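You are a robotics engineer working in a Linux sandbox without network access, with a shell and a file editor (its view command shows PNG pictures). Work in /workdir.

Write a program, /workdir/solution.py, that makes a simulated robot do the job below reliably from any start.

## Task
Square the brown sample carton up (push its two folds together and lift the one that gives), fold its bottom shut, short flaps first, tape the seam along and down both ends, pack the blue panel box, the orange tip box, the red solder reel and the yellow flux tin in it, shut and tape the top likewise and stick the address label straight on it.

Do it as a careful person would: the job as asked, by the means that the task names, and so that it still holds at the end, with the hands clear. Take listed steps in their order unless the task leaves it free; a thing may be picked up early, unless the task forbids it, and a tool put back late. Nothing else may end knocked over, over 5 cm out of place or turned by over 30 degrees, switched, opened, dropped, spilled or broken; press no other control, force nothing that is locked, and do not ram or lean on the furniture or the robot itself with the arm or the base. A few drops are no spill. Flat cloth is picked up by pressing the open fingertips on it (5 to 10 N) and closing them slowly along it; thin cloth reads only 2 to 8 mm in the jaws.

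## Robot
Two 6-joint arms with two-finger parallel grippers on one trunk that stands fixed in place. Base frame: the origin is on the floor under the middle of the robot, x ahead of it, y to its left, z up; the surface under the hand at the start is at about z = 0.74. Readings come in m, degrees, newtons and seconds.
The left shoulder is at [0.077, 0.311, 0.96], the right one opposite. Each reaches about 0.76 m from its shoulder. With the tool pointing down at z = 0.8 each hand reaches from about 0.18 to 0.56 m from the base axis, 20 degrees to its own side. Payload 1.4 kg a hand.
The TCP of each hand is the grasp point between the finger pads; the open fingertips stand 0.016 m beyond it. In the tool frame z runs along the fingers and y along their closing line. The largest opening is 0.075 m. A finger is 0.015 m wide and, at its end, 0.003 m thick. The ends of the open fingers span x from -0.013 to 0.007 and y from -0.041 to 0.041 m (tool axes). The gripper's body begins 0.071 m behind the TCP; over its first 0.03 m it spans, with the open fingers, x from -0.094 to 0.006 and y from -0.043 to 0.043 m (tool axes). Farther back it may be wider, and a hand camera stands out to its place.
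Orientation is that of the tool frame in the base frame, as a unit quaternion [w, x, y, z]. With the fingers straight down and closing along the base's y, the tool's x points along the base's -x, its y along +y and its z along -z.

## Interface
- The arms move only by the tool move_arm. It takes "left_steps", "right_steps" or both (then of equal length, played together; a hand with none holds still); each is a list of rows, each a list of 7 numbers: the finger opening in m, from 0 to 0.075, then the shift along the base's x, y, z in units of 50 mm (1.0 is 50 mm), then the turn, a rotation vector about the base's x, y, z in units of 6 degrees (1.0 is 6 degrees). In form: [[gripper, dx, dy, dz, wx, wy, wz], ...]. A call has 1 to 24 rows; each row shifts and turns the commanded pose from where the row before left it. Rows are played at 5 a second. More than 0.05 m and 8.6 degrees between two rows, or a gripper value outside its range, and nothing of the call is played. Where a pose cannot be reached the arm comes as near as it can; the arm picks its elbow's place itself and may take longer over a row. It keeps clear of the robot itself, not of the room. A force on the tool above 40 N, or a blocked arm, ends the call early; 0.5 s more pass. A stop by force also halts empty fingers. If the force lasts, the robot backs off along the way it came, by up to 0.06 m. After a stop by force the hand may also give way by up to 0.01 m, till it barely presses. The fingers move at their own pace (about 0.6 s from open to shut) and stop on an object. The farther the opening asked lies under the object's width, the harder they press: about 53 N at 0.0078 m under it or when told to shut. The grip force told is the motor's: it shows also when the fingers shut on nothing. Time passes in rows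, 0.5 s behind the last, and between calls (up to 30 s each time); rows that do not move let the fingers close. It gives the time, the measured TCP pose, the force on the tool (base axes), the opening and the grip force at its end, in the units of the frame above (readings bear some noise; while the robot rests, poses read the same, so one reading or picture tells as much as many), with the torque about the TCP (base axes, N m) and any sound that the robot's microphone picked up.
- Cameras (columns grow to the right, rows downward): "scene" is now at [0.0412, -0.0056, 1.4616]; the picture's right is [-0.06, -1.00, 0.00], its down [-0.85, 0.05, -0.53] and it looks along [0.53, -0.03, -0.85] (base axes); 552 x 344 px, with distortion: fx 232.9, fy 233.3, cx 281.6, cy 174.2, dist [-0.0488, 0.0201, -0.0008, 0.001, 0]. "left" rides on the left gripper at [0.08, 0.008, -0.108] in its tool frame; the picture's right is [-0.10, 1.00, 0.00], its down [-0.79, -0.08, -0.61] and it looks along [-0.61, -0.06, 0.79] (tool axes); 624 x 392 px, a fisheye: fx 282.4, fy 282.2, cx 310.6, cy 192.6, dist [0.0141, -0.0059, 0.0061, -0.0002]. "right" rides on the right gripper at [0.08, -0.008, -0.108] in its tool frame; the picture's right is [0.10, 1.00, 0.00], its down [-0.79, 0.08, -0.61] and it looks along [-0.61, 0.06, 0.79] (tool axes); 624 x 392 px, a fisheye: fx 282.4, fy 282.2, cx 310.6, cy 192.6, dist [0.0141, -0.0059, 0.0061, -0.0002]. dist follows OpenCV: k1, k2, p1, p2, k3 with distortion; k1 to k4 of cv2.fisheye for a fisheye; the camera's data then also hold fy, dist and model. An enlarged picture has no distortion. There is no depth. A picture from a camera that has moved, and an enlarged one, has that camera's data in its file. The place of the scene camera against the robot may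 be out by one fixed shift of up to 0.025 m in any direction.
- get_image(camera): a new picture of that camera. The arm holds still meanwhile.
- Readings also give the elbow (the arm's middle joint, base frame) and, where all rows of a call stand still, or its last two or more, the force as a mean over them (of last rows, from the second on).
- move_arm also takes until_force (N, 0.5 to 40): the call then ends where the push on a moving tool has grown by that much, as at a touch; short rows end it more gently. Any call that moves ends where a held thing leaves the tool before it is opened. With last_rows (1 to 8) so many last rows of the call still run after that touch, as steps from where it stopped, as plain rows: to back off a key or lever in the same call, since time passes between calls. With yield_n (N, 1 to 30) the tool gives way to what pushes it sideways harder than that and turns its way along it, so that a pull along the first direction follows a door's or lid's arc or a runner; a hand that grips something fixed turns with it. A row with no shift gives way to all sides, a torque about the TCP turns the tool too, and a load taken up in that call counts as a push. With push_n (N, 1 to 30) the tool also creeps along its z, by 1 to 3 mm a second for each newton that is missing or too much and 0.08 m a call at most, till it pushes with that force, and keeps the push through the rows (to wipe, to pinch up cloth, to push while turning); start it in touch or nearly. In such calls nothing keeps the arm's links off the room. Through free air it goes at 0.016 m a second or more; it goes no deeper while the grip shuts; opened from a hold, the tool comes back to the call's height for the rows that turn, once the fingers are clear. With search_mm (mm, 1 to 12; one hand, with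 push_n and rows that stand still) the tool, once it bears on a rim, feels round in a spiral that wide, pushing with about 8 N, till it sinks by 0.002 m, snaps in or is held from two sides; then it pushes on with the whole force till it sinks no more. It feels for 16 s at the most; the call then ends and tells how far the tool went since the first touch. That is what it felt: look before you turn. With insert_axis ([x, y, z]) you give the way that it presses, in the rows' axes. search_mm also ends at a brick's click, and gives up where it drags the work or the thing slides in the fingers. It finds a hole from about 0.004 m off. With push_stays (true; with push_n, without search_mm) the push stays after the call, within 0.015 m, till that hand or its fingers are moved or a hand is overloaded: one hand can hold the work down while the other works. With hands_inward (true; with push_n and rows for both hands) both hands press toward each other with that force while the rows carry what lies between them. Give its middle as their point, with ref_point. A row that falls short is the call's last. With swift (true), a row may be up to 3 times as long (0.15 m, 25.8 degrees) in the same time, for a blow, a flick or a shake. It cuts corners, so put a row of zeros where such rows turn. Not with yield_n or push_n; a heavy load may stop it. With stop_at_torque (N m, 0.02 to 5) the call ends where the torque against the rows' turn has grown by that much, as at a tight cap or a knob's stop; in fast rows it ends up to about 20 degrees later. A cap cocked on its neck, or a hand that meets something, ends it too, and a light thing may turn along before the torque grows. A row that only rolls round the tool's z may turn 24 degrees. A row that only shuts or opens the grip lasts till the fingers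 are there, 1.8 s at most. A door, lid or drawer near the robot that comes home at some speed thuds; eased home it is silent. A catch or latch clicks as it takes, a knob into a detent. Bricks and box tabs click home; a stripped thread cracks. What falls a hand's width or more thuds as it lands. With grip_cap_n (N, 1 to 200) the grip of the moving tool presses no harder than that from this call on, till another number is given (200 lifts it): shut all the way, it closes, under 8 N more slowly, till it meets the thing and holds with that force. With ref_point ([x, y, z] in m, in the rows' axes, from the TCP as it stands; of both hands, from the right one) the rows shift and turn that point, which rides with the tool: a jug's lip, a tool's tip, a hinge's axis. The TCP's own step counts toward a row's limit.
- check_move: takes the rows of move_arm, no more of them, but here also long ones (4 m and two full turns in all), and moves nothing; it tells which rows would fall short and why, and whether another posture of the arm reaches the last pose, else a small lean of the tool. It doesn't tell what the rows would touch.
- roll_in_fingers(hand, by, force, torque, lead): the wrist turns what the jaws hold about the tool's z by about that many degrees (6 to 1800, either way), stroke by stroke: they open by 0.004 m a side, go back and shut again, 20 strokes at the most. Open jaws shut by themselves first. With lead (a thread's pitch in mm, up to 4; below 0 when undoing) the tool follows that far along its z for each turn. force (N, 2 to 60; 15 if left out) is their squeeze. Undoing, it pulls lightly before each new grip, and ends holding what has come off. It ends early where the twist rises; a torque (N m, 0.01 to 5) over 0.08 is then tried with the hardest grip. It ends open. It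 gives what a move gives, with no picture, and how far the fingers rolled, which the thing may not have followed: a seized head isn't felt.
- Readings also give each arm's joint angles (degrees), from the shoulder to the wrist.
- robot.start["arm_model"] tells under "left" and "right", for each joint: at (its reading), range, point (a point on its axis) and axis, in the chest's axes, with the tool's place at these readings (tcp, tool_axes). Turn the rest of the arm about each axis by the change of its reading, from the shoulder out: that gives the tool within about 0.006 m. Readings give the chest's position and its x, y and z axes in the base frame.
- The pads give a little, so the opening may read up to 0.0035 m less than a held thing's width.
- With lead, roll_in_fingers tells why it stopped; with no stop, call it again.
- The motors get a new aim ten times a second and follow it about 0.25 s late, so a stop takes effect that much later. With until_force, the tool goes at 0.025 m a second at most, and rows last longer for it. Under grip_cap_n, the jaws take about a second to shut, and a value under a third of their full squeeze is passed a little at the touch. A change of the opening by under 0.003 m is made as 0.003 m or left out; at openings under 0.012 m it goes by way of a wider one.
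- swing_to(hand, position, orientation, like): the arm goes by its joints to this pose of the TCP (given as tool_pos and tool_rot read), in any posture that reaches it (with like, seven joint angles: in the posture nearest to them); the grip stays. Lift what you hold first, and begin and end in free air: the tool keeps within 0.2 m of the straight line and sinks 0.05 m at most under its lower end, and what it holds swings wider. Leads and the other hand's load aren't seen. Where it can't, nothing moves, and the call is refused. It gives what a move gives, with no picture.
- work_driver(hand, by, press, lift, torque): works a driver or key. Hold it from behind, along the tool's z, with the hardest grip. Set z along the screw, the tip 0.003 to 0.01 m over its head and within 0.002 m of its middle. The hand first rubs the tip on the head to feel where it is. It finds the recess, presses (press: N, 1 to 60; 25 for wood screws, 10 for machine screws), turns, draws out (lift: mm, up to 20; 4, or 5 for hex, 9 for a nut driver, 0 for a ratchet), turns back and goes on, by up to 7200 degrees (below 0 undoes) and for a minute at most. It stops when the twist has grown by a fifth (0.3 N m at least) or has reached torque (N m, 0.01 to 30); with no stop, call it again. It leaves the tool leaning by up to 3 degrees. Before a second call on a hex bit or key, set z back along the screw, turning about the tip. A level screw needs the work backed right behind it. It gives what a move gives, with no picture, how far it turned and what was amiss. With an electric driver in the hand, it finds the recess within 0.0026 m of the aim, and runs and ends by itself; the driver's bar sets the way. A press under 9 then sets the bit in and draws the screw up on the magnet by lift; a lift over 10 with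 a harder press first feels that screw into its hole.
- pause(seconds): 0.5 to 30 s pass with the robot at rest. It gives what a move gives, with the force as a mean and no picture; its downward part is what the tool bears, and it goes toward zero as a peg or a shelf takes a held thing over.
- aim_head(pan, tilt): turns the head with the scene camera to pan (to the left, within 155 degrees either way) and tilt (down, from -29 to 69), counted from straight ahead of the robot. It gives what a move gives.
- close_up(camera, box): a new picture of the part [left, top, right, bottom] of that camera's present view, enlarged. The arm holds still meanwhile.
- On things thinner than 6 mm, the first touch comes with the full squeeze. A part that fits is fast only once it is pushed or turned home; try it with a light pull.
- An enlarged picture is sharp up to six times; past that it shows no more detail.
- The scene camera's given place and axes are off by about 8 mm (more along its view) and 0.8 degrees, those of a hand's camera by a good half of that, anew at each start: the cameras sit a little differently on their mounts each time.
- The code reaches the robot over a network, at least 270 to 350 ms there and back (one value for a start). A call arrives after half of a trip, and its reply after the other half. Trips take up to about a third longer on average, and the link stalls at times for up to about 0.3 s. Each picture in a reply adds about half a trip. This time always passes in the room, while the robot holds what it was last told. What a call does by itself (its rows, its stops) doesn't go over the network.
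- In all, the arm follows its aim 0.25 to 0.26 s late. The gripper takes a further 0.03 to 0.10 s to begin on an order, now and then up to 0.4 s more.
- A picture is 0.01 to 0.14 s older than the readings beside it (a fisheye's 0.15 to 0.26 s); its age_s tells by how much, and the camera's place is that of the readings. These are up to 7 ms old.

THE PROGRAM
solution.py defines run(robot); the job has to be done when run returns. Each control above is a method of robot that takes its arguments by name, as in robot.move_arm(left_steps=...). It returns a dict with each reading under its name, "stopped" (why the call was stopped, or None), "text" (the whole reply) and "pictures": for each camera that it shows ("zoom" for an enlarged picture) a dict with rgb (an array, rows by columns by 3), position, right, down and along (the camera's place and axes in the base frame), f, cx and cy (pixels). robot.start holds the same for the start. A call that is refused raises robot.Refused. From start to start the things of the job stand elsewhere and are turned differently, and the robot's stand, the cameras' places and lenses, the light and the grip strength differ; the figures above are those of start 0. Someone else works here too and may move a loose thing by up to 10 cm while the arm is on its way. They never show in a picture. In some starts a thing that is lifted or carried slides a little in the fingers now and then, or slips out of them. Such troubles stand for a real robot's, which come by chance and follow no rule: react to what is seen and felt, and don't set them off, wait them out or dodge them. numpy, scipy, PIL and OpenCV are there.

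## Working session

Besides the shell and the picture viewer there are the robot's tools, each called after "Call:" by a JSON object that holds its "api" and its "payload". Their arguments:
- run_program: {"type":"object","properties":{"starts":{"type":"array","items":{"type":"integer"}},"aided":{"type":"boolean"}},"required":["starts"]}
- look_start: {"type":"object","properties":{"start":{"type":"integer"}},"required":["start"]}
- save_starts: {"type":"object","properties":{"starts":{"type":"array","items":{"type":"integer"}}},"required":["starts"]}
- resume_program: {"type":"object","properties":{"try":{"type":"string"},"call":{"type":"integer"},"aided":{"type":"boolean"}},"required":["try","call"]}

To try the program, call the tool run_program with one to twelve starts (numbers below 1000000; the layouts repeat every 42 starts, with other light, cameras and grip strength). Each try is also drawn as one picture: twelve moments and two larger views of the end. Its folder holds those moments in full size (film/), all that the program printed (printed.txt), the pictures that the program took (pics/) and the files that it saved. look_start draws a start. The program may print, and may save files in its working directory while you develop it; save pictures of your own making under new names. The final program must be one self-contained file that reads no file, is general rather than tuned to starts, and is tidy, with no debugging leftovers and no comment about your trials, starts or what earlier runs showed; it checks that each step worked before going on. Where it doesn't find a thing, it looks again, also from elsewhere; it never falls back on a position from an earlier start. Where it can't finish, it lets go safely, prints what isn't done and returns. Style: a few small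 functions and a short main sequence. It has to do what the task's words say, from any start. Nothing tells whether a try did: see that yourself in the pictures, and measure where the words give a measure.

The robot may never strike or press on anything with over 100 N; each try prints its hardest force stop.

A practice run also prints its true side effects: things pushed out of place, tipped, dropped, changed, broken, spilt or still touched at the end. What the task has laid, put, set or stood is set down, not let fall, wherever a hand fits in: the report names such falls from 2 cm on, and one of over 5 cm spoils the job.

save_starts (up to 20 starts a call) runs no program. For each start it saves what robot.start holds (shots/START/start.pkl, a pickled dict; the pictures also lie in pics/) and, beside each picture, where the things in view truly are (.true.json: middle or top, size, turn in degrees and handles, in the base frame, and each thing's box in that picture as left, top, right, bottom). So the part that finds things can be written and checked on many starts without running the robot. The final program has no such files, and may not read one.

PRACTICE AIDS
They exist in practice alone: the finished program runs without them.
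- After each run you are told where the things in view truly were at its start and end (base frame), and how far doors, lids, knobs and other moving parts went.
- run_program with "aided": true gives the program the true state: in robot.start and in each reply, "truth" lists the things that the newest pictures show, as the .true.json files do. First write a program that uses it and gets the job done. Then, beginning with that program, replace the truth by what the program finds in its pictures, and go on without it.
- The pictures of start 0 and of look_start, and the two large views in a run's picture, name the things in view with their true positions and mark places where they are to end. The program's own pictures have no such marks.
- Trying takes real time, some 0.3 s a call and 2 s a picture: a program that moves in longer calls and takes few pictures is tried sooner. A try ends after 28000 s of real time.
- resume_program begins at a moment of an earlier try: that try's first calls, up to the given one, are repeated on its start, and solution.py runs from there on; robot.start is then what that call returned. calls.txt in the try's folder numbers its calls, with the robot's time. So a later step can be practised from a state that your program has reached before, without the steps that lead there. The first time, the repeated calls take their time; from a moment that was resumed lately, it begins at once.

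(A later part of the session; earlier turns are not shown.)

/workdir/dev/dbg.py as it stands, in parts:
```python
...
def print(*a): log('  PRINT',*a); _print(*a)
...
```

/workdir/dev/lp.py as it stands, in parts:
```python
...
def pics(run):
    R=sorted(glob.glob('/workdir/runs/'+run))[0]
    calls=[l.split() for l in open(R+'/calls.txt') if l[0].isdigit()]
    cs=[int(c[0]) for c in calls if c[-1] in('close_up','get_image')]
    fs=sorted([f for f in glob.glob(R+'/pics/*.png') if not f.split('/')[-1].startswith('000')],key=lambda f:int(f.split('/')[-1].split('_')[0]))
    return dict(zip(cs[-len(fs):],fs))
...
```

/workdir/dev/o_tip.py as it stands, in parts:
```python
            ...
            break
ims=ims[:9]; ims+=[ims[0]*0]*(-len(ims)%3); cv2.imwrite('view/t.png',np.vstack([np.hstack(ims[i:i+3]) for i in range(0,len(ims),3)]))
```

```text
truly, at the start (base frame, m): blue panel box middle [0.518, 0.328, 0.759], turned 108.0 degrees; brown sample carton inside top [0.403, 0.079, 0.818], turned -116.0 degrees; orange tip box middle [0.456, -0.469, 0.752], turned 63.0 degrees; red solder reel middle [0.378, 0.441, 0.756], turned -27.0 degrees; yellow flux tin middle [0.28, -0.462, 0.755], turned -92.0 degrees; address label middle [0.354, 0.296, 0.815], turned -116.0 degrees; label feeder middle [0.384, 0.281, 0.777], turned -116.0 degrees; brown sample carton left bottom flap middle [0.383, 0.128, 0.748], turned to 0.0 degrees (shut 90.0, open 0.0); brown sample carton front bottom flap middle [0.364, 0.098, 0.742], turned to 0.0 degrees (shut 90.0, open 0.0); brown sample carton left wall middle [0.457, 0.091, 0.748], turned to 2.0 degrees (shut 90.0, open 0.0); brown sample carton back bottom flap middle [0.297, -0.036, 0.751], turned to 0.0 degrees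 (shut 90.0, open 0.0); brown sample carton left top flap middle [0.531, 0.055, 0.748], turned to 0.0 degrees (shut 90.0, open 0.0); red tape gun middle [0.419, -0.306, 0.769], turned 10.0 degrees; brown sample carton front top flap middle [0.519, 0.022, 0.742], turned to 0.0 degrees (shut 90.0, open 0.0); brown sample carton back wall middle [0.375, -0.074, 0.751], turned to 178.0 degrees (shut 90.0, open 0.0); brown sample carton right bottom flap middle [0.285, -0.069, 0.744], turned to -0.0 degrees (shut 90.0, open 0.0)
truly, at the end (base frame, m): brown sample carton middle [0.43, 0.034, 0.79], turned -37.0 degrees; blue panel box middle [0.36, -0.051, 0.764], turned -33.0 degrees; brown sample carton inside top [0.384, -0.027, 0.748], turned -37.0 degrees; orange tip box middle [0.437, -0.023, 0.759], turned -37.0 degrees; red solder reel middle [0.344, 0.033, 0.763], turned 91.0 degrees; yellow flux tin middle [0.424, -0.09, 0.762], turned -73.0 degrees; address label middle [0.374, -0.06, 0.84], turned -127.0 degrees; label feeder middle [0.384, 0.281, 0.777], turned -116.0 degrees; red tape gun middle [0.414, -0.303, 0.769], turned 13.0 degrees; brown sample carton back wall middle [0.338, -0.089, 0.79], turned to 90.4 degrees (shut 90.0, open 0.0); brown sample carton back top flap middle [0.361, -0.058, 0.838], turned to 90.0 degrees (shut 90.0, open 0.0); brown sample carton right top flap middle [0.443, -0.072, 0.834], turned to 89.7 degrees (shut 90.0, open 0.0); brown sample carton left wall middle [0.295, 0.04, 0.79], turned to 89.6 degrees (shut 90.0, open 0.0); brown sample carton left top flap middle [0.326, 0.017, 0.834], turned to 89.7 degrees (shut 90.0, open 0.0); brown sample carton right wall middle [0.474, -0.095, 0.79], turned to 89.6 degrees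 (shut 90.0, open 0.0); brown sample carton back bottom flap middle [0.361, -0.058, 0.742], turned to 90.0 degrees (shut 90.0, open 0.0)
truly, parts that move: brown sample carton left bottom flap turns from 90 (shut) to 0 (open) degrees: 0 at the start, 0 to 148.6 on the way, 89.7 at the end; brown sample carton front bottom flap turns from 90 (shut) to 0 (open) degrees: 0 at the start, 0 to 90.3 on the way, 90 at the end; brown sample carton left wall turns from 90 (shut) to 0 (open) degrees: 2 at the start, 2 to 135 on the way, 89.6 at the end; brown sample carton back bottom flap turns from 90 (shut) to 0 (open) degrees: 0 at the start, -2.6 to 90.3 on the way, 90 at the end; brown sample carton left top flap turns from 90 (shut) to 0 (open) degrees: 0 at the start, -77.7 to 133.3 on the way, 89.7 at the end; brown sample carton front top flap turns from 90 (shut) to 0 (open) degrees: 0 at the start, -0.7 to 90.3 on the way, 89.9 at the end; brown sample carton back wall turns from 90 (shut) to 0 (open) degrees: 178 at the start, 45 to 178 on the way, 90.4 at the end; brown sample carton right bottom flap turns from 90 (shut) to 0 (open) degrees: -0 at the start, -0 to 146 on the way, 89.7 at the end
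Done: calibrate the camera.
Done: find all things.
Done: make room.
Done: square the carton up.
Done: stand it bottom up.
Done: fold the short bottom flaps.
Done: fold the long bottom flaps.
Done: tape the bottom.
Done: turn the carton over.
Done: pack it.
Done: fold the short top flaps.
Done: fold the long top flaps.
Done: tape the top.
Done: stick the label on.
Done: put the tape gun back.
Done: push the label feeder back.
The carton is packed, taped and labelled.

start 198: the program ran to its end; ended at 1955 s after 1007 calls; force stops 0; side effects: none; picture: runs/151_start198/film.png
truly, at the start (base frame, m): brown sample carton middle [0.405, -0.1, 0.742], turned 1.0 degrees; blue panel box middle [0.628, 0.214, 0.759], turned -117.0 degrees; brown sample carton inside top [0.406, -0.142, 0.818], turned 1.0 degrees; orange tip box middle [0.583, -0.56, 0.752], turned 174.0 degrees; red solder reel middle [0.657, 0.386, 0.756], turned -165.0 degrees; yellow flux tin middle [0.394, -0.526, 0.755], turned -19.0 degrees; address label middle [0.423, 0.258, 0.815], turned -103.0 degrees; label feeder middle [0.455, 0.251, 0.777], turned -103.0 degrees; red tape gun middle [0.419, -0.356, 0.769], turned 10.0 degrees
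truly, at the end (base frame, m): brown sample carton middle [0.442, 0.039, 0.79], turned -42.0 degrees; blue panel box middle [0.351, -0.037, 0.765], turned -33.0 degrees; brown sample carton inside top [0.391, -0.018, 0.748], turned -42.0 degrees; orange tip box middle [0.44, -0.022, 0.759], turned 138.0 degrees; red solder reel middle [0.353, 0.051, 0.763], turned -36.0 degrees; yellow flux tin middle [0.422, -0.086, 0.762], turned -55.0 degrees; address label middle [0.376, -0.048, 0.841], turned -132.0 degrees; red tape gun middle [0.413, -0.354, 0.769], turned 12.0 degrees; label feeder middle [0.455, 0.251, 0.777], turned -102.0 degrees; brown sample carton back wall middle [0.34, -0.076, 0.79], turned to 90.5 degrees (shut 90.0, open 0.0); brown sample carton back top flap middle [0.366, -0.048, 0.839], turned to 89.3 degrees (shut 90.0, open 0.0); brown sample carton left wall middle [0.307, 0.056, 0.79], turned to 89.5 degrees (shut 90.0, open 0.0); brown sample carton right top flap middle [0.446, -0.068, 0.834], turned to 89.7 degrees (shut 90.0, open 0.0); brown sample carton left top flap middle [0.336, 0.03, 0.834], turned to 89.6 degrees (shut 90.0, open 0.0); brown sample carton right wall middle [0.474, -0.093, 0.79], turned to 89.5 degrees (shut 90.0, open 0.0)
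truly, parts that move: brown sample carton left bottom flap turns from 90 (shut) to 0 (open) degrees: 0 at the start, 0 to 143.8 on the way, 89.7 at the end; brown sample carton front bottom flap turns from 90 (shut) to 0 (open) degrees: 0 at the start, 0 to 90.5 on the way, 90 at the end; brown sample carton left wall turns from 90 (shut) to 0 (open) degrees: 2 at the start, 2 to 135 on the way, 89.5 at the end; brown sample carton back wall turns from 90 (shut) to 0 (open) degrees: 178 at the start, 45 to 178 on the way, 90.5 at the end; brown sample carton back bottom flap turns from 90 (shut) to 0 (open) degrees: 0 at the start, -3.2 to 90.5 on the way, 90 at the end; brown sample carton back top flap turns from 90 (shut) to 0 (open) degrees: 0 at the start, -1.6 to 90.3 on the way, 89.3 at the end; brown sample carton right top flap turns from 90 (shut) to 0 (open) degrees: -0 at the start, -72 to 134.5 on the way, 89.7 at the end; brown sample carton front top flap turns from 90 (shut) to 0 (open) degrees: 0 at the start, -0.9 to 90.3 on the way, 89.1 at the end
Done: calibrate the camera.
Done: find all things.
Done: make room.
Done: square the carton up.
Done: stand it bottom up.
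Done: fold the short bottom flaps.
Done: fold the long bottom flaps.
Done: tape the bottom.
Done: turn the carton over.
Done: pack it.
Done: fold the short top flaps.
Done: fold the long top flaps.
Done: tape the top.
Done: stick the label on.
Done: put the tape gun back.
Done: push the label feeder back.
The carton is packed, taped and labelled.

start 199: the program ran to its end; ended at 2123 s after 1081 calls; force stops 0; side effects: none; picture: runs/151_start199/film.png
truly, at the start (base frame, m): blue panel box middle [0.56, 0.079, 0.759], turned 89.0 degrees; brown sample carton inside top [0.244, -0.036, 0.82], turned -107.0 degrees; orange tip box middle [0.558, -0.104, 0.752], turned 145.0 degrees; red solder reel middle [0.545, 0.191, 0.756], turned 60.0 degrees; yellow flux tin middle [0.479, -0.496, 0.755], turned 69.0 degrees; address label middle [0.425, 0.309, 0.815], turned -94.0 degrees; brown sample carton back wall middle [0.241, -0.191, 0.751], turned to 178.0 degrees (shut 90.0, open 0.0); brown sample carton back top flap middle [0.324, -0.216, 0.751], turned to 0.1 degrees (shut 90.0, open 0.0); brown sample carton left bottom flap middle [0.216, 0.01, 0.75], turned to 0.0 degrees (shut 90.0, open 0.0); brown sample carton left wall middle [0.295, -0.014, 0.75], turned to 2.0 degrees (shut 90.0, open 0.0); brown sample carton back bottom flap middle [0.158, -0.166, 0.75], turned to 0.0 degrees (shut 90.0, open 0.0); red tape gun middle [0.369, -0.306, 0.769], turned 10.0 degrees; brown sample carton front top flap middle [0.367, -0.072, 0.744], turned to 0.0 degrees (shut 90.0, open 0.0); brown sample carton front bottom flap middle [0.202, -0.022, 0.743], turned to 0.0 degrees (shut 90.0, open 0.0); brown sample carton left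 top flap middle [0.373, -0.037, 0.75], turned to 0.0 degrees (shut 90.0, open 0.0); label feeder middle [0.458, 0.307, 0.777], turned -94.0 degrees
truly, at the end (base frame, m): brown sample carton middle [0.432, 0.049, 0.79], turned -40.0 degrees; blue panel box middle [0.359, -0.03, 0.765], turned -41.0 degrees; brown sample carton inside top [0.383, -0.01, 0.748], turned -40.0 degrees; orange tip box middle [0.439, -0.022, 0.759], turned 140.0 degrees; red solder reel middle [0.346, 0.053, 0.763], turned -148.0 degrees; yellow flux tin middle [0.417, -0.082, 0.762], turned 54.0 degrees; address label middle [0.381, -0.045, 0.841], turned -129.0 degrees; red tape gun middle [0.372, -0.303, 0.769], turned 12.0 degrees; label feeder middle [0.458, 0.307, 0.777], turned -94.0 degrees; brown sample carton left wall middle [0.297, 0.061, 0.79], turned to 89.8 degrees (shut 90.0, open 0.0); brown sample carton back wall middle [0.335, -0.07, 0.79], turned to 90.2 degrees (shut 90.0, open 0.0); brown sample carton left top flap middle [0.327, 0.036, 0.834], turned to 89.7 degrees (shut 90.0, open 0.0); brown sample carton back top flap middle [0.359, -0.04, 0.838], turned to 89.5 degrees (shut 90.0, open 0.0); brown sample carton right top flap middle [0.44, -0.057, 0.834], turned to 89.7 degrees (shut 90.0, open 0.0); brown sample carton right wall middle [0.47, -0.082, 0.79], turned to 89.8 degrees (shut 90.0, open 0.0); brown sample carton front top flap middle [0.408, 0.019, 0.838], turned to 89.9 degrees (shut 90.0, open 0.0)
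truly, parts that move: brown sample carton back wall turns from 90 (shut) to 0 (open) degrees: 178 at the start, 46.9 to 178 on the way, 90.2 at the end; brown sample carton back top flap turns from 90 (shut) to 0 (open) degrees: 0.1 at the start, -0.9 to 90.3 on the way, 89.5 at the end; brown sample carton left bottom flap turns from 90 (shut) to 0 (open) degrees: 0 at the start, -0.2 to 154.5 on the way, 89.7 at the end; brown sample carton left wall turns from 90 (shut) to 0 (open) degrees: 2 at the start, 2 to 133.1 on the way, 89.8 at the end; brown sample carton back bottom flap turns from 90 (shut) to 0 (open) degrees: 0 at the start, -2.2 to 90.5 on the way, 90 at the end; brown sample carton front top flap turns from 90 (shut) to 0 (open) degrees: 0 at the start, -0.5 to 90.3 on the way, 89.9 at the end; brown sample carton front bottom flap turns from 90 (shut) to 0 (open) degrees: 0 at the start, 0 to 90.5 on the way, 90 at the end; brown sample carton left top flap turns from 90 (shut) to 0 (open) degrees: 0 at the start, -72.8 to 131.3 on the way, 89.7 at the end
Done: calibrate the camera.
Done: find all things.
Done: make room.
Done: square the carton up.
Done: stand it bottom up.
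Done: fold the short bottom flaps.
Done: fold the long bottom flaps.
Done: tape the bottom.
Done: turn the carton over.
Done: pack it.
Done: fold the short top flaps.
Done: fold the long top flaps.
Done: tape the top.
Done: stick the label on.
Done: put the tape gun back.
Done: push the label feeder back.
The carton is packed, taped and labelled.

start 201: the program ran to its end; ended at 2020 s after 1031 calls; force stops 0; side effects: none; picture: runs/151_start201/film.png
truly, at the start (base frame, m): blue panel box middle [0.6, 0.472, 0.759], turned -127.0 degrees; brown sample carton inside top [0.399, 0.144, 0.818], turned -116.0 degrees; orange tip box middle [0.555, -0.451, 0.752], turned 15.0 degrees; red solder reel middle [0.483, 0.402, 0.756], turned 51.0 degrees; yellow flux tin middle [0.294, -0.434, 0.755], turned -79.0 degrees; address label middle [0.26, 0.372, 0.815], turned -100.0 degrees; label feeder middle [0.292, 0.366, 0.777], turned -100.0 degrees; brown sample carton left bottom flap middle [0.378, 0.193, 0.748], turned to 0.0 degrees (shut 90.0, open 0.0); brown sample carton front bottom flap middle [0.359, 0.163, 0.742], turned to 0.0 degrees (shut 90.0, open 0.0); brown sample carton left wall middle [0.452, 0.157, 0.748], turned to 2.0 degrees (shut 90.0, open 0.0); red tape gun middle [0.369, -0.256, 0.769], turned 10.0 degrees; brown sample carton left top flap middle [0.526, 0.122, 0.748], turned to 0.0 degrees (shut 90.0, open 0.0); brown sample carton front top flap middle [0.515, 0.088, 0.742], turned to 0.0 degrees (shut 90.0, open 0.0); brown sample carton back bottom flap middle [0.294, 0.028, 0.751], turned to 0.0 degrees (shut 90.0, open 0.0); brown sample carton back wall middle [0.372, -0.01, 0.751], turned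 to 178.0 degrees (shut 90.0, open 0.0); brown sample carton right bottom flap middle [0.282, -0.006, 0.744], turned to -0.0 degrees (shut 90.0, open 0.0)
truly, at the end (base frame, m): brown sample carton middle [0.44, 0.042, 0.79], turned -42.0 degrees; blue panel box middle [0.365, -0.038, 0.764], turned -42.0 degrees; brown sample carton inside top [0.389, -0.016, 0.748], turned -42.0 degrees; orange tip box middle [0.454, -0.02, 0.759], turned -47.0 degrees; red solder reel middle [0.359, 0.049, 0.763], turned 170.0 degrees; yellow flux tin middle [0.428, -0.08, 0.762], turned -69.0 degrees; address label middle [0.371, -0.041, 0.841], turned -131.0 degrees; label feeder middle [0.277, 0.37, 0.777], turned -106.0 degrees; red tape gun middle [0.38, -0.257, 0.769], turned 9.0 degrees; brown sample carton back wall middle [0.338, -0.073, 0.79], turned to 90.3 degrees (shut 90.0, open 0.0); brown sample carton left wall middle [0.306, 0.058, 0.79], turned to 89.7 degrees (shut 90.0, open 0.0); brown sample carton left top flap middle [0.335, 0.033, 0.834], turned to 89.7 degrees (shut 90.0, open 0.0); brown sample carton back top flap middle [0.364, -0.045, 0.839], turned to 88.8 degrees (shut 90.0, open 0.0); brown sample carton right top flap middle [0.444, -0.065, 0.834], turned to 89.7 degrees (shut 90.0, open 0.0); brown sample carton right wall middle [0.473, -0.09, 0.79], turned to 89.7 degrees (shut 90.0, open 0.0); brown sample carton front top flap middle [0.415, 0.013, 0.838], turned to 89.9 degrees (shut 90.0, open 0.0)
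truly, parts that move: brown sample carton left bottom flap turns from 90 (shut) to 0 (open) degrees: 0 at the start, 0 to 152.5 on the way, 89.7 at the end; brown sample carton front bottom flap turns from 90 (shut) to 0 (open) degrees: 0 at the start, -1.5 to 90.4 on the way, 90 at the end; brown sample carton left wall turns from 90 (shut) to 0 (open) degrees: 2 at the start, 2 to 135 on the way, 89.7 at the end; brown sample carton left top flap turns from 90 (shut) to 0 (open) degrees: 0 at the start, -76.5 to 134.5 on the way, 89.7 at the end; brown sample carton front top flap turns from 90 (shut) to 0 (open) degrees: 0 at the start, -0.5 to 90.3 on the way, 89.9 at the end; brown sample carton back bottom flap turns from 90 (shut) to 0 (open) degrees: 0 at the start, -3.5 to 90.3 on the way, 90 at the end; brown sample carton back wall turns from 90 (shut) to 0 (open) degrees: 178 at the start, 45 to 178 on the way, 90.3 at the end; brown sample carton right bottom flap turns from 90 (shut) to 0 (open) degrees: -0 at the start, -0 to 146.5 on the way, 89.7 at the end
Done: calibrate the camera.
Done: find all things.
Done: make room.
Done: square the carton up.
Done: stand it bottom up.
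Done: fold the short bottom flaps.
Done: fold the long bottom flaps.
Done: tape the bottom.
Done: turn the carton over.
Done: pack it.
Done: fold the short top flaps.
Done: fold the long top flaps.
Done: tape the top.
Done: stick the label on.
Done: put the tape gun back.
Done: push the label feeder back.
The carton is packed, taped and labelled.

start 202: the program ran to its end; ended at 2288 s after 1191 calls; force stops 0; side effects: none; picture: runs/151_start202/film.png
truly, at the start (base frame, m): brown sample carton middle [0.38, 0.081, 0.742], turned -73.0 degrees; blue panel box middle [0.565, 0.245, 0.759], turned 3.0 degrees; brown sample carton inside top [0.34, 0.069, 0.818], turned -73.0 degrees; orange tip box middle [0.49, -0.448, 0.752], turned 160.0 degrees; red solder reel middle [0.447, 0.5, 0.756], turned -70.0 degrees; yellow flux tin middle [0.36, -0.397, 0.755], turned 9.0 degrees; address label middle [0.319, 0.32, 0.815], turned -104.0 degrees; label feeder middle [0.351, 0.312, 0.777], turned -104.0 degrees; brown sample carton left wall middle [0.37, 0.115, 0.748], turned to 2.0 degrees (shut 90.0, open 0.0); brown sample carton left top flap middle [0.449, 0.139, 0.748], turned to 0.0 degrees (shut 90.0, open 0.0); brown sample carton left bottom flap middle [0.291, 0.091, 0.748], turned to 0.0 degrees (shut 90.0, open 0.0); brown sample carton front top flap middle [0.463, 0.106, 0.742], turned to 0.0 degrees (shut 90.0, open 0.0); brown sample carton front bottom flap middle [0.298, 0.056, 0.742], turned to 0.0 degrees (shut 90.0, open 0.0); red tape gun middle [0.369, -0.256, 0.769], turned 10.0 degrees; brown sample carton back wall middle [0.424, -0.062, 0.751], turned to 178.0 degrees (shut 90.0, open 0.0); brown sample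 carton back top flap middle [0.506, -0.037, 0.751], turned to 0.0 degrees (shut 90.0, open 0.0)
truly, at the end (base frame, m): brown sample carton middle [0.44, 0.037, 0.79], turned -40.0 degrees; blue panel box middle [0.352, -0.037, 0.765], turned 156.0 degrees; brown sample carton inside top [0.39, -0.021, 0.748], turned -40.0 degrees; orange tip box middle [0.445, -0.03, 0.759], turned 135.0 degrees; red solder reel middle [0.352, 0.05, 0.763], turned 37.0 degrees; yellow flux tin middle [0.407, -0.076, 0.762], turned -98.0 degrees; address label middle [0.369, -0.05, 0.84], turned -132.0 degrees; label feeder middle [0.351, 0.312, 0.777], turned -104.0 degrees; red tape gun middle [0.356, -0.252, 0.769], turned 10.0 degrees; brown sample carton back wall middle [0.34, -0.08, 0.79], turned to 90.1 degrees (shut 90.0, open 0.0); brown sample carton back top flap middle [0.365, -0.051, 0.838], turned to 89.6 degrees (shut 90.0, open 0.0); brown sample carton right top flap middle [0.446, -0.069, 0.834], turned to 89.7 degrees (shut 90.0, open 0.0); brown sample carton left wall middle [0.305, 0.051, 0.79], turned to 89.9 degrees (shut 90.0, open 0.0); brown sample carton left top flap middle [0.334, 0.027, 0.834], turned to 89.7 degrees (shut 90.0, open 0.0); brown sample carton right wall middle [0.475, -0.094, 0.79], turned to 89.9 degrees (shut 90.0, open 0.0); brown sample carton back bottom flap middle [0.365, -0.051, 0.742], turned to 90.0 degrees (shut 90.0, open 0.0)
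truly, parts that move: brown sample carton left wall turns from 90 (shut) to 0 (open) degrees: 2 at the start, 2 to 135 on the way, 89.9 at the end; brown sample carton left top flap turns from 90 (shut) to 0 (open) degrees: 0 at the start, -76.6 to 129.2 on the way, 89.7 at the end; brown sample carton left bottom flap turns from 90 (shut) to 0 (open) degrees: 0 at the start, 0 to 142 on the way, 89.7 at the end; brown sample carton front top flap turns from 90 (shut) to 0 (open) degrees: 0 at the start, -1 to 90.3 on the way, 90 at the end; brown sample carton front bottom flap turns from 90 (shut) to 0 (open) degrees: 0 at the start, 0 to 90.3 on the way, 90 at the end; brown sample carton back wall turns from 90 (shut) to 0 (open) degrees: 178 at the start, 45 to 178 on the way, 90.1 at the end; brown sample carton back top flap turns from 90 (shut) to 0 (open) degrees: 0 at the start, -1.3 to 90.3 on the way, 89.6 at the end; brown sample carton right bottom flap turns from 90 (shut) to 0 (open) degrees: -0 at the start, -0 to 154.2 on the way, 89.7 at the end
Done: calibrate the camera.
Done: find all things.
Done: make room.
Done: square the carton up.
Done: stand it bottom up.
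Done: fold the short bottom flaps.
Done: fold the long bottom flaps.
Done: tape the bottom.
Done: turn the carton over.
Done: pack it.
Done: fold the short top flaps.
Done: fold the long top flaps.
Done: tape the top.
Done: stick the label on.
Done: put the tape gun back.
Done: push the label feeder back.
The carton is packed, taped and labelled.
```

```bash
cd /workdir && cp solution.py dev/final_151.py && python3 - <<'E'
import glob,cv2,numpy as np
exec(open('/workdir/dev/lp.py').read())
P=pics('151_start182'); cs=sorted(P)
print([(c,P[c].split('/')[-1]) for c in cs[-34:]])
sel=cs[-30:-2]
ims=[]
for c in sel:
    im=cv2.resize(cv2.imread(P[c]),(400,250),interpolation=cv2.INTER_AREA); cv2.putText(im,str(c),(5,22),0,.7,(0,0,255),2); ims.append(im)
cv2.imwrite('view/t.png',np.vstack([np.hstack(ims[i:i+4]) for i in range(0,28,4)]))
ims=[]
for s in (212,216,181,183,197,198,199,201,202):
    f=sorted(glob.glob(f'runs/151_start{s}/film/*.png'))[-1]
    P=pics(f'151_start{s}'); 
    best=None
    for c in sorted(P)[::-1][:40]:
        if 'zoom' not in P[c]: continue
        im=cv2.imread(P[c]); h,w=im.shape[:2]; m=im[h//4:3*h//4,w//4:3*w//4].astype(int)
        if ((m[...,2]-m[...,0])>30).mean()>.3 and (m.min(2)>170).mean()>.06: best=im;break
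    im=cv2.resize(best if best is not None else cv2.imread(f),(600,376),interpolation=cv2.INTER_AREA); cv2.putText(im,str(s),(5,25),0,.8,(0,0,255),2); ims.append(im)
cv2.imwrite('view/u.png',np.vstack([np.hstack(ims[i:i+3]) for i in range(0,9,3)]))
E
grep -v "move_arm$" runs/151_start182/calls.txt | tail -40 | tr '\n' ';'; grep -n -i "stop\|force" runs/151_start182/calls.txt | head
```

```text
[(136, '165_zoom.png'), (139, '169_zoom.png'), (142, '172_zoom.png'), (145, '176_zoom.png'), (160, '192_zoom.png'), (166, '199_zoom.png'), (170, '203_zoom.png'), (171, '204_scene.png'), (172, '205_zoom.png'), (176, '209_zoom.png'), (180, '214_zoom.png'), (184, '218_zoom.png'), (208, '244_zoom.png'), (213, '250_zoom.png'), (217, '254_zoom.png'), (221, '258_zoom.png'), (242, '281_zoom.png'), (247, '286_zoom.png'), (251, '290_zoom.png'), (255, '295_zoom.png'), (269, '309_zoom.png'), (274, '315_zoom.png'), (289, '330_zoom.png'), (294, '335_zoom.png'), (308, '350_zoom.png'), (309, '351_zoom.png'), (314, '357_zoom.png'), (318, '361_zoom.png'), (319, '362_scene.png'), (320, '363_zoom.png'), (321, '364_zoom.png'), (324, '367_scene.png'), (325, '368_zoom.png'), (328, '371_scene.png')]
165 377.7 s swing_to;166 378.0 s close_up;170 389.0 s close_up;171 389.7 s get_image;172 390.3 s close_up;176 402.4 s close_up;180 413.9 s close_up;184 424.6 s close_up;208 478.0 s close_up;210 481.3 s swing_to;212 483.9 s swing_to;213 484.2 s close_up;217 495.2 s close_up;221 506.3 s close_up;242 546.2 s close_up;244 549.6 s swing_to;246 553.0 s swing_to;247 553.3 s close_up;251 564.5 s close_up;255 575.6 s close_up;269 599.5 s close_up;271 602.4 s swing_to;273 605.1 s swing_to;274 605.5 s close_up;289 627.8 s close_up;291 630.9 s swing_to;293 633.5 s swing_to;294 633.8 s close_up;308 663.5 s close_up;309 664.2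 s close_up;311 674.6 s swing_to;313 678.3 s swing_to;314 678.7 s close_up;318 688.5 s close_up;319 689.1 s get_image;320 689.7 s close_up;321 690.3 s close_up;324 693.1 s get_image;325 693.6 s close_up;328 696.5 s get_image;
```

View /workdir/view/t.png

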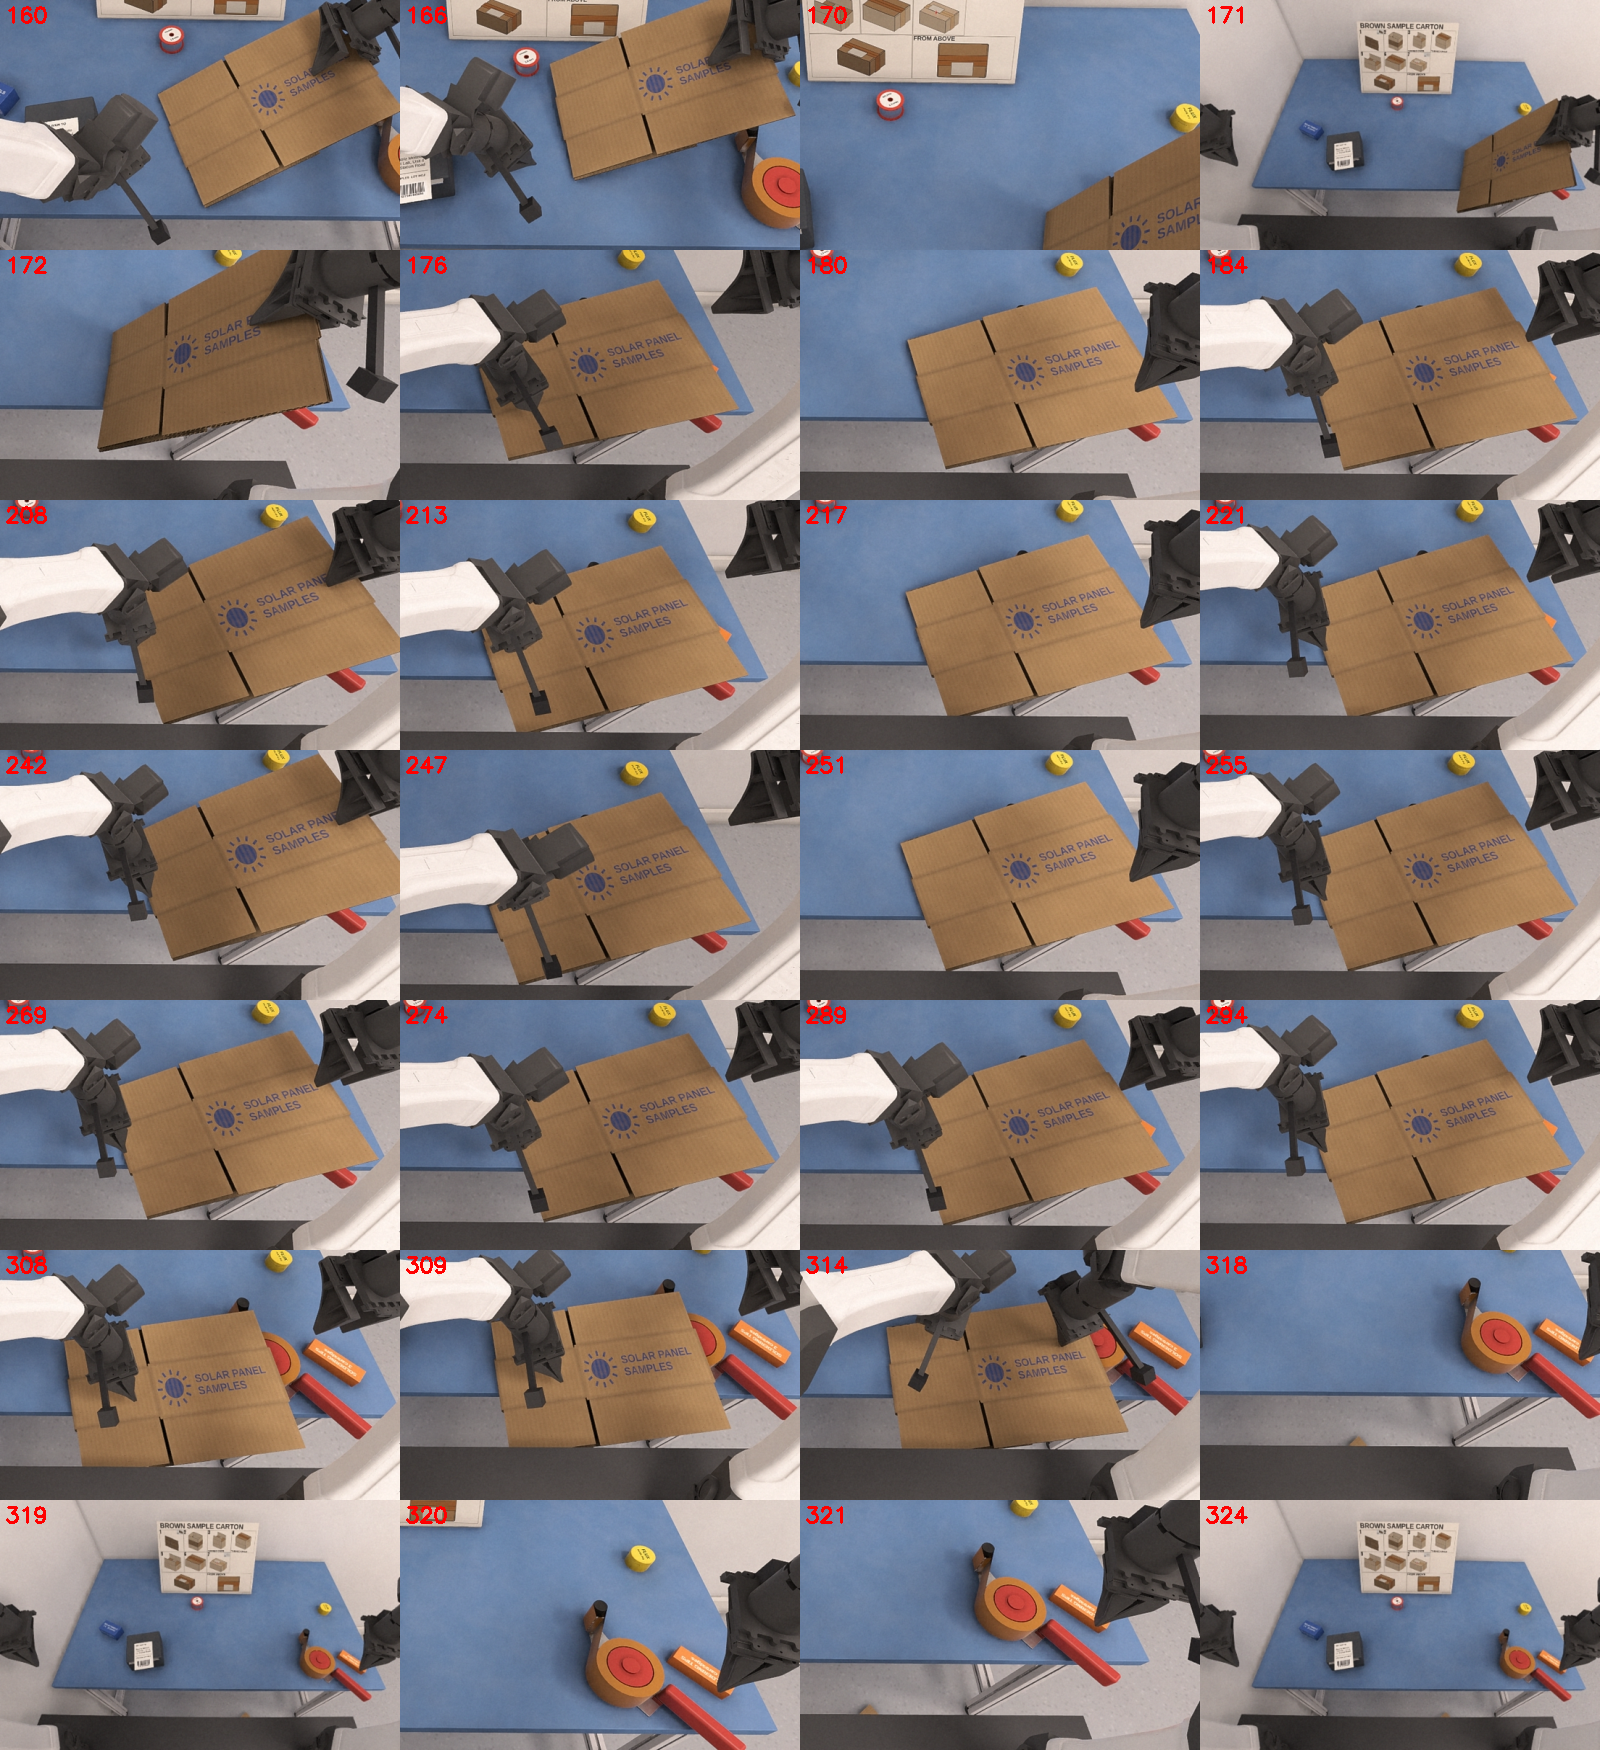

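View /workdir/view/u.png

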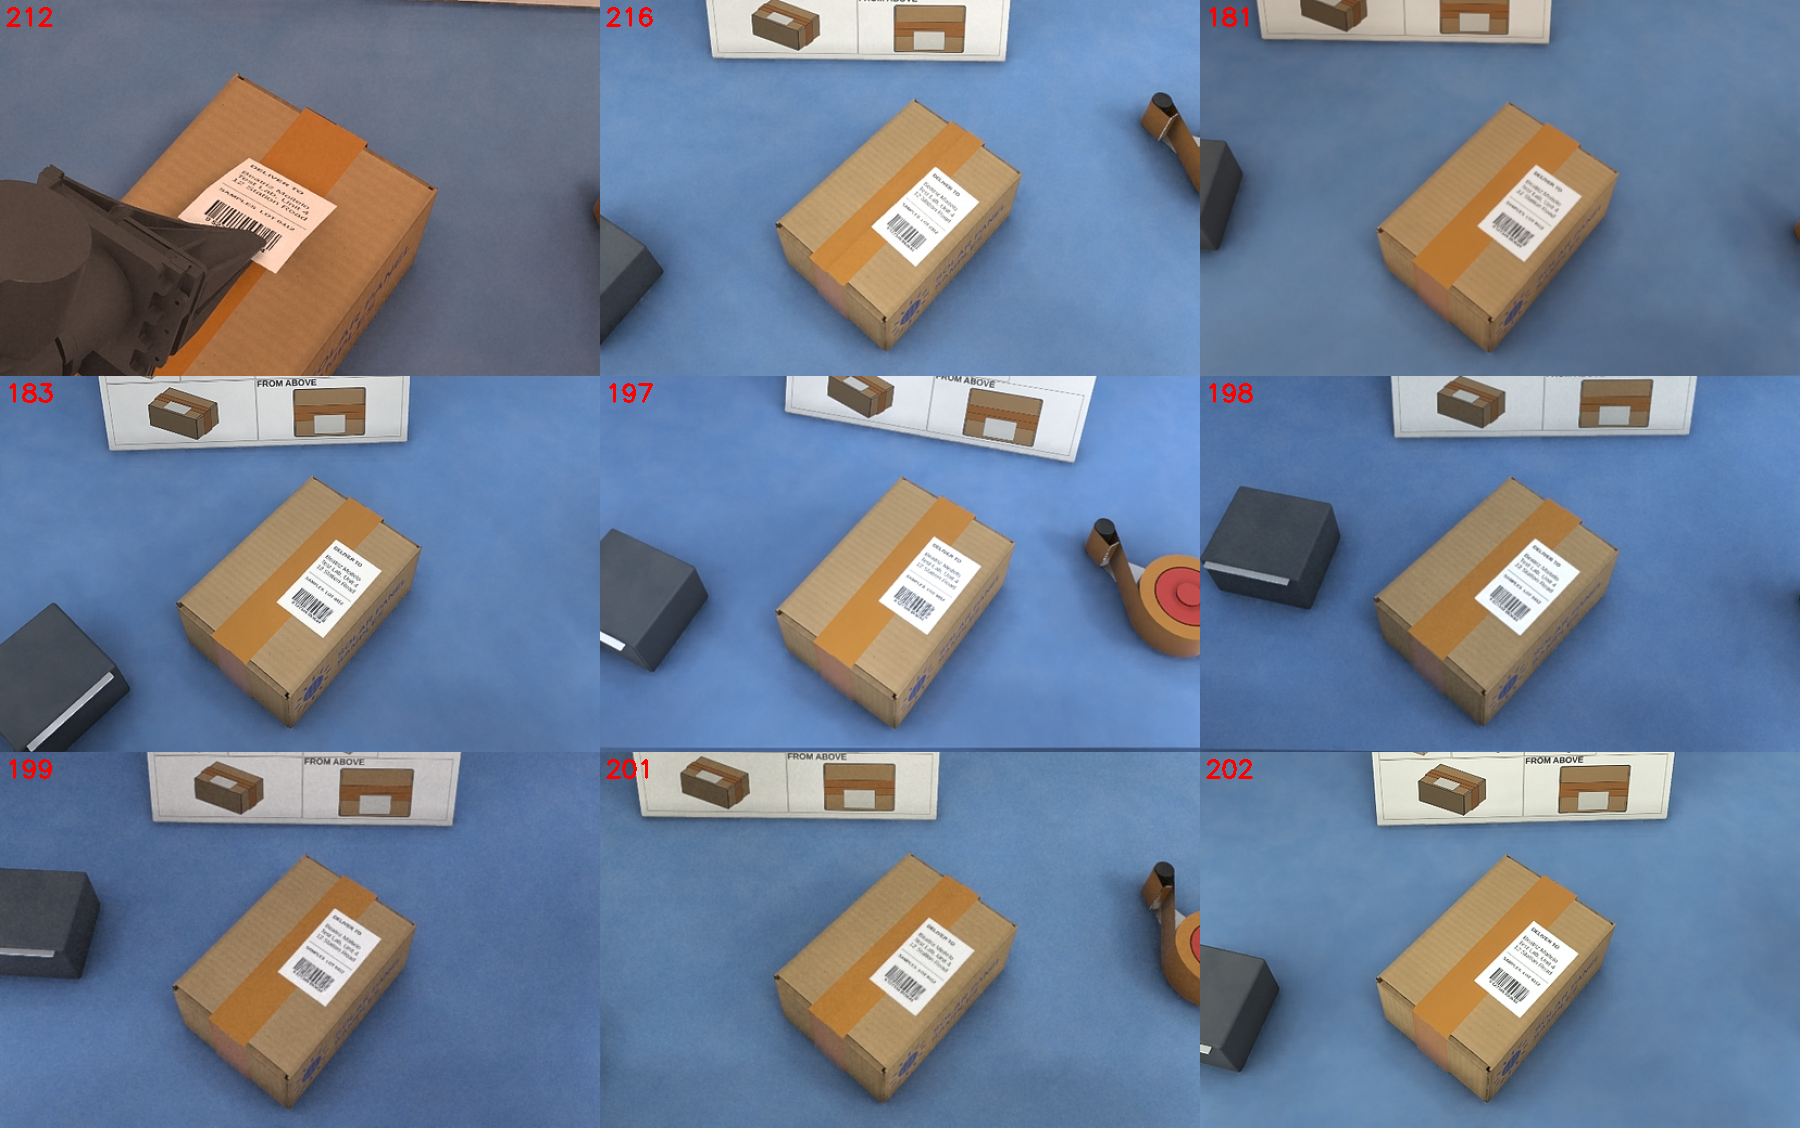

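```bash
cd /workdir && cmp solution.py dev/final_151.py && grep -n "print(" solution.py | cut -c1-150; grep -n -i -E "open\(|truth|pickle|imwrite|imread|debug|start [0-9]|trial" solution.py; head -22 solution.py
```

```text
1918:        print('Taping once more, as %s.' % trouble)
2403:            print('Done: %s.' % what)
2406:            print('Stopped because %s. Not done: %s.' % (trouble, ', '.join(left for left, _ in steps[number:])))
2408:    print('The carton is packed, taped and labelled.')
1178:def place_to_open(bench):
1229:        goal = place_to_open(bench)
"""Squares up, tapes, packs and labels the sample carton with two arms.

Lengths are in metres and angles in degrees, in the robot's base frame.
"""
from contextlib import suppress
from itertools import product
from typing import NamedTuple

import cv2
import numpy as np
from scipy.optimize import least_squares
from scipy.stats import theilslopes


# ---------------------------------------------------------------- geometry

X, Y, Z = np.eye(3)
NONE = np.zeros(3)
SIDE = {'left': 1, 'right': -1}
OTHER = {'left': 'right', 'right': 'left'}
TABLE = .74
```

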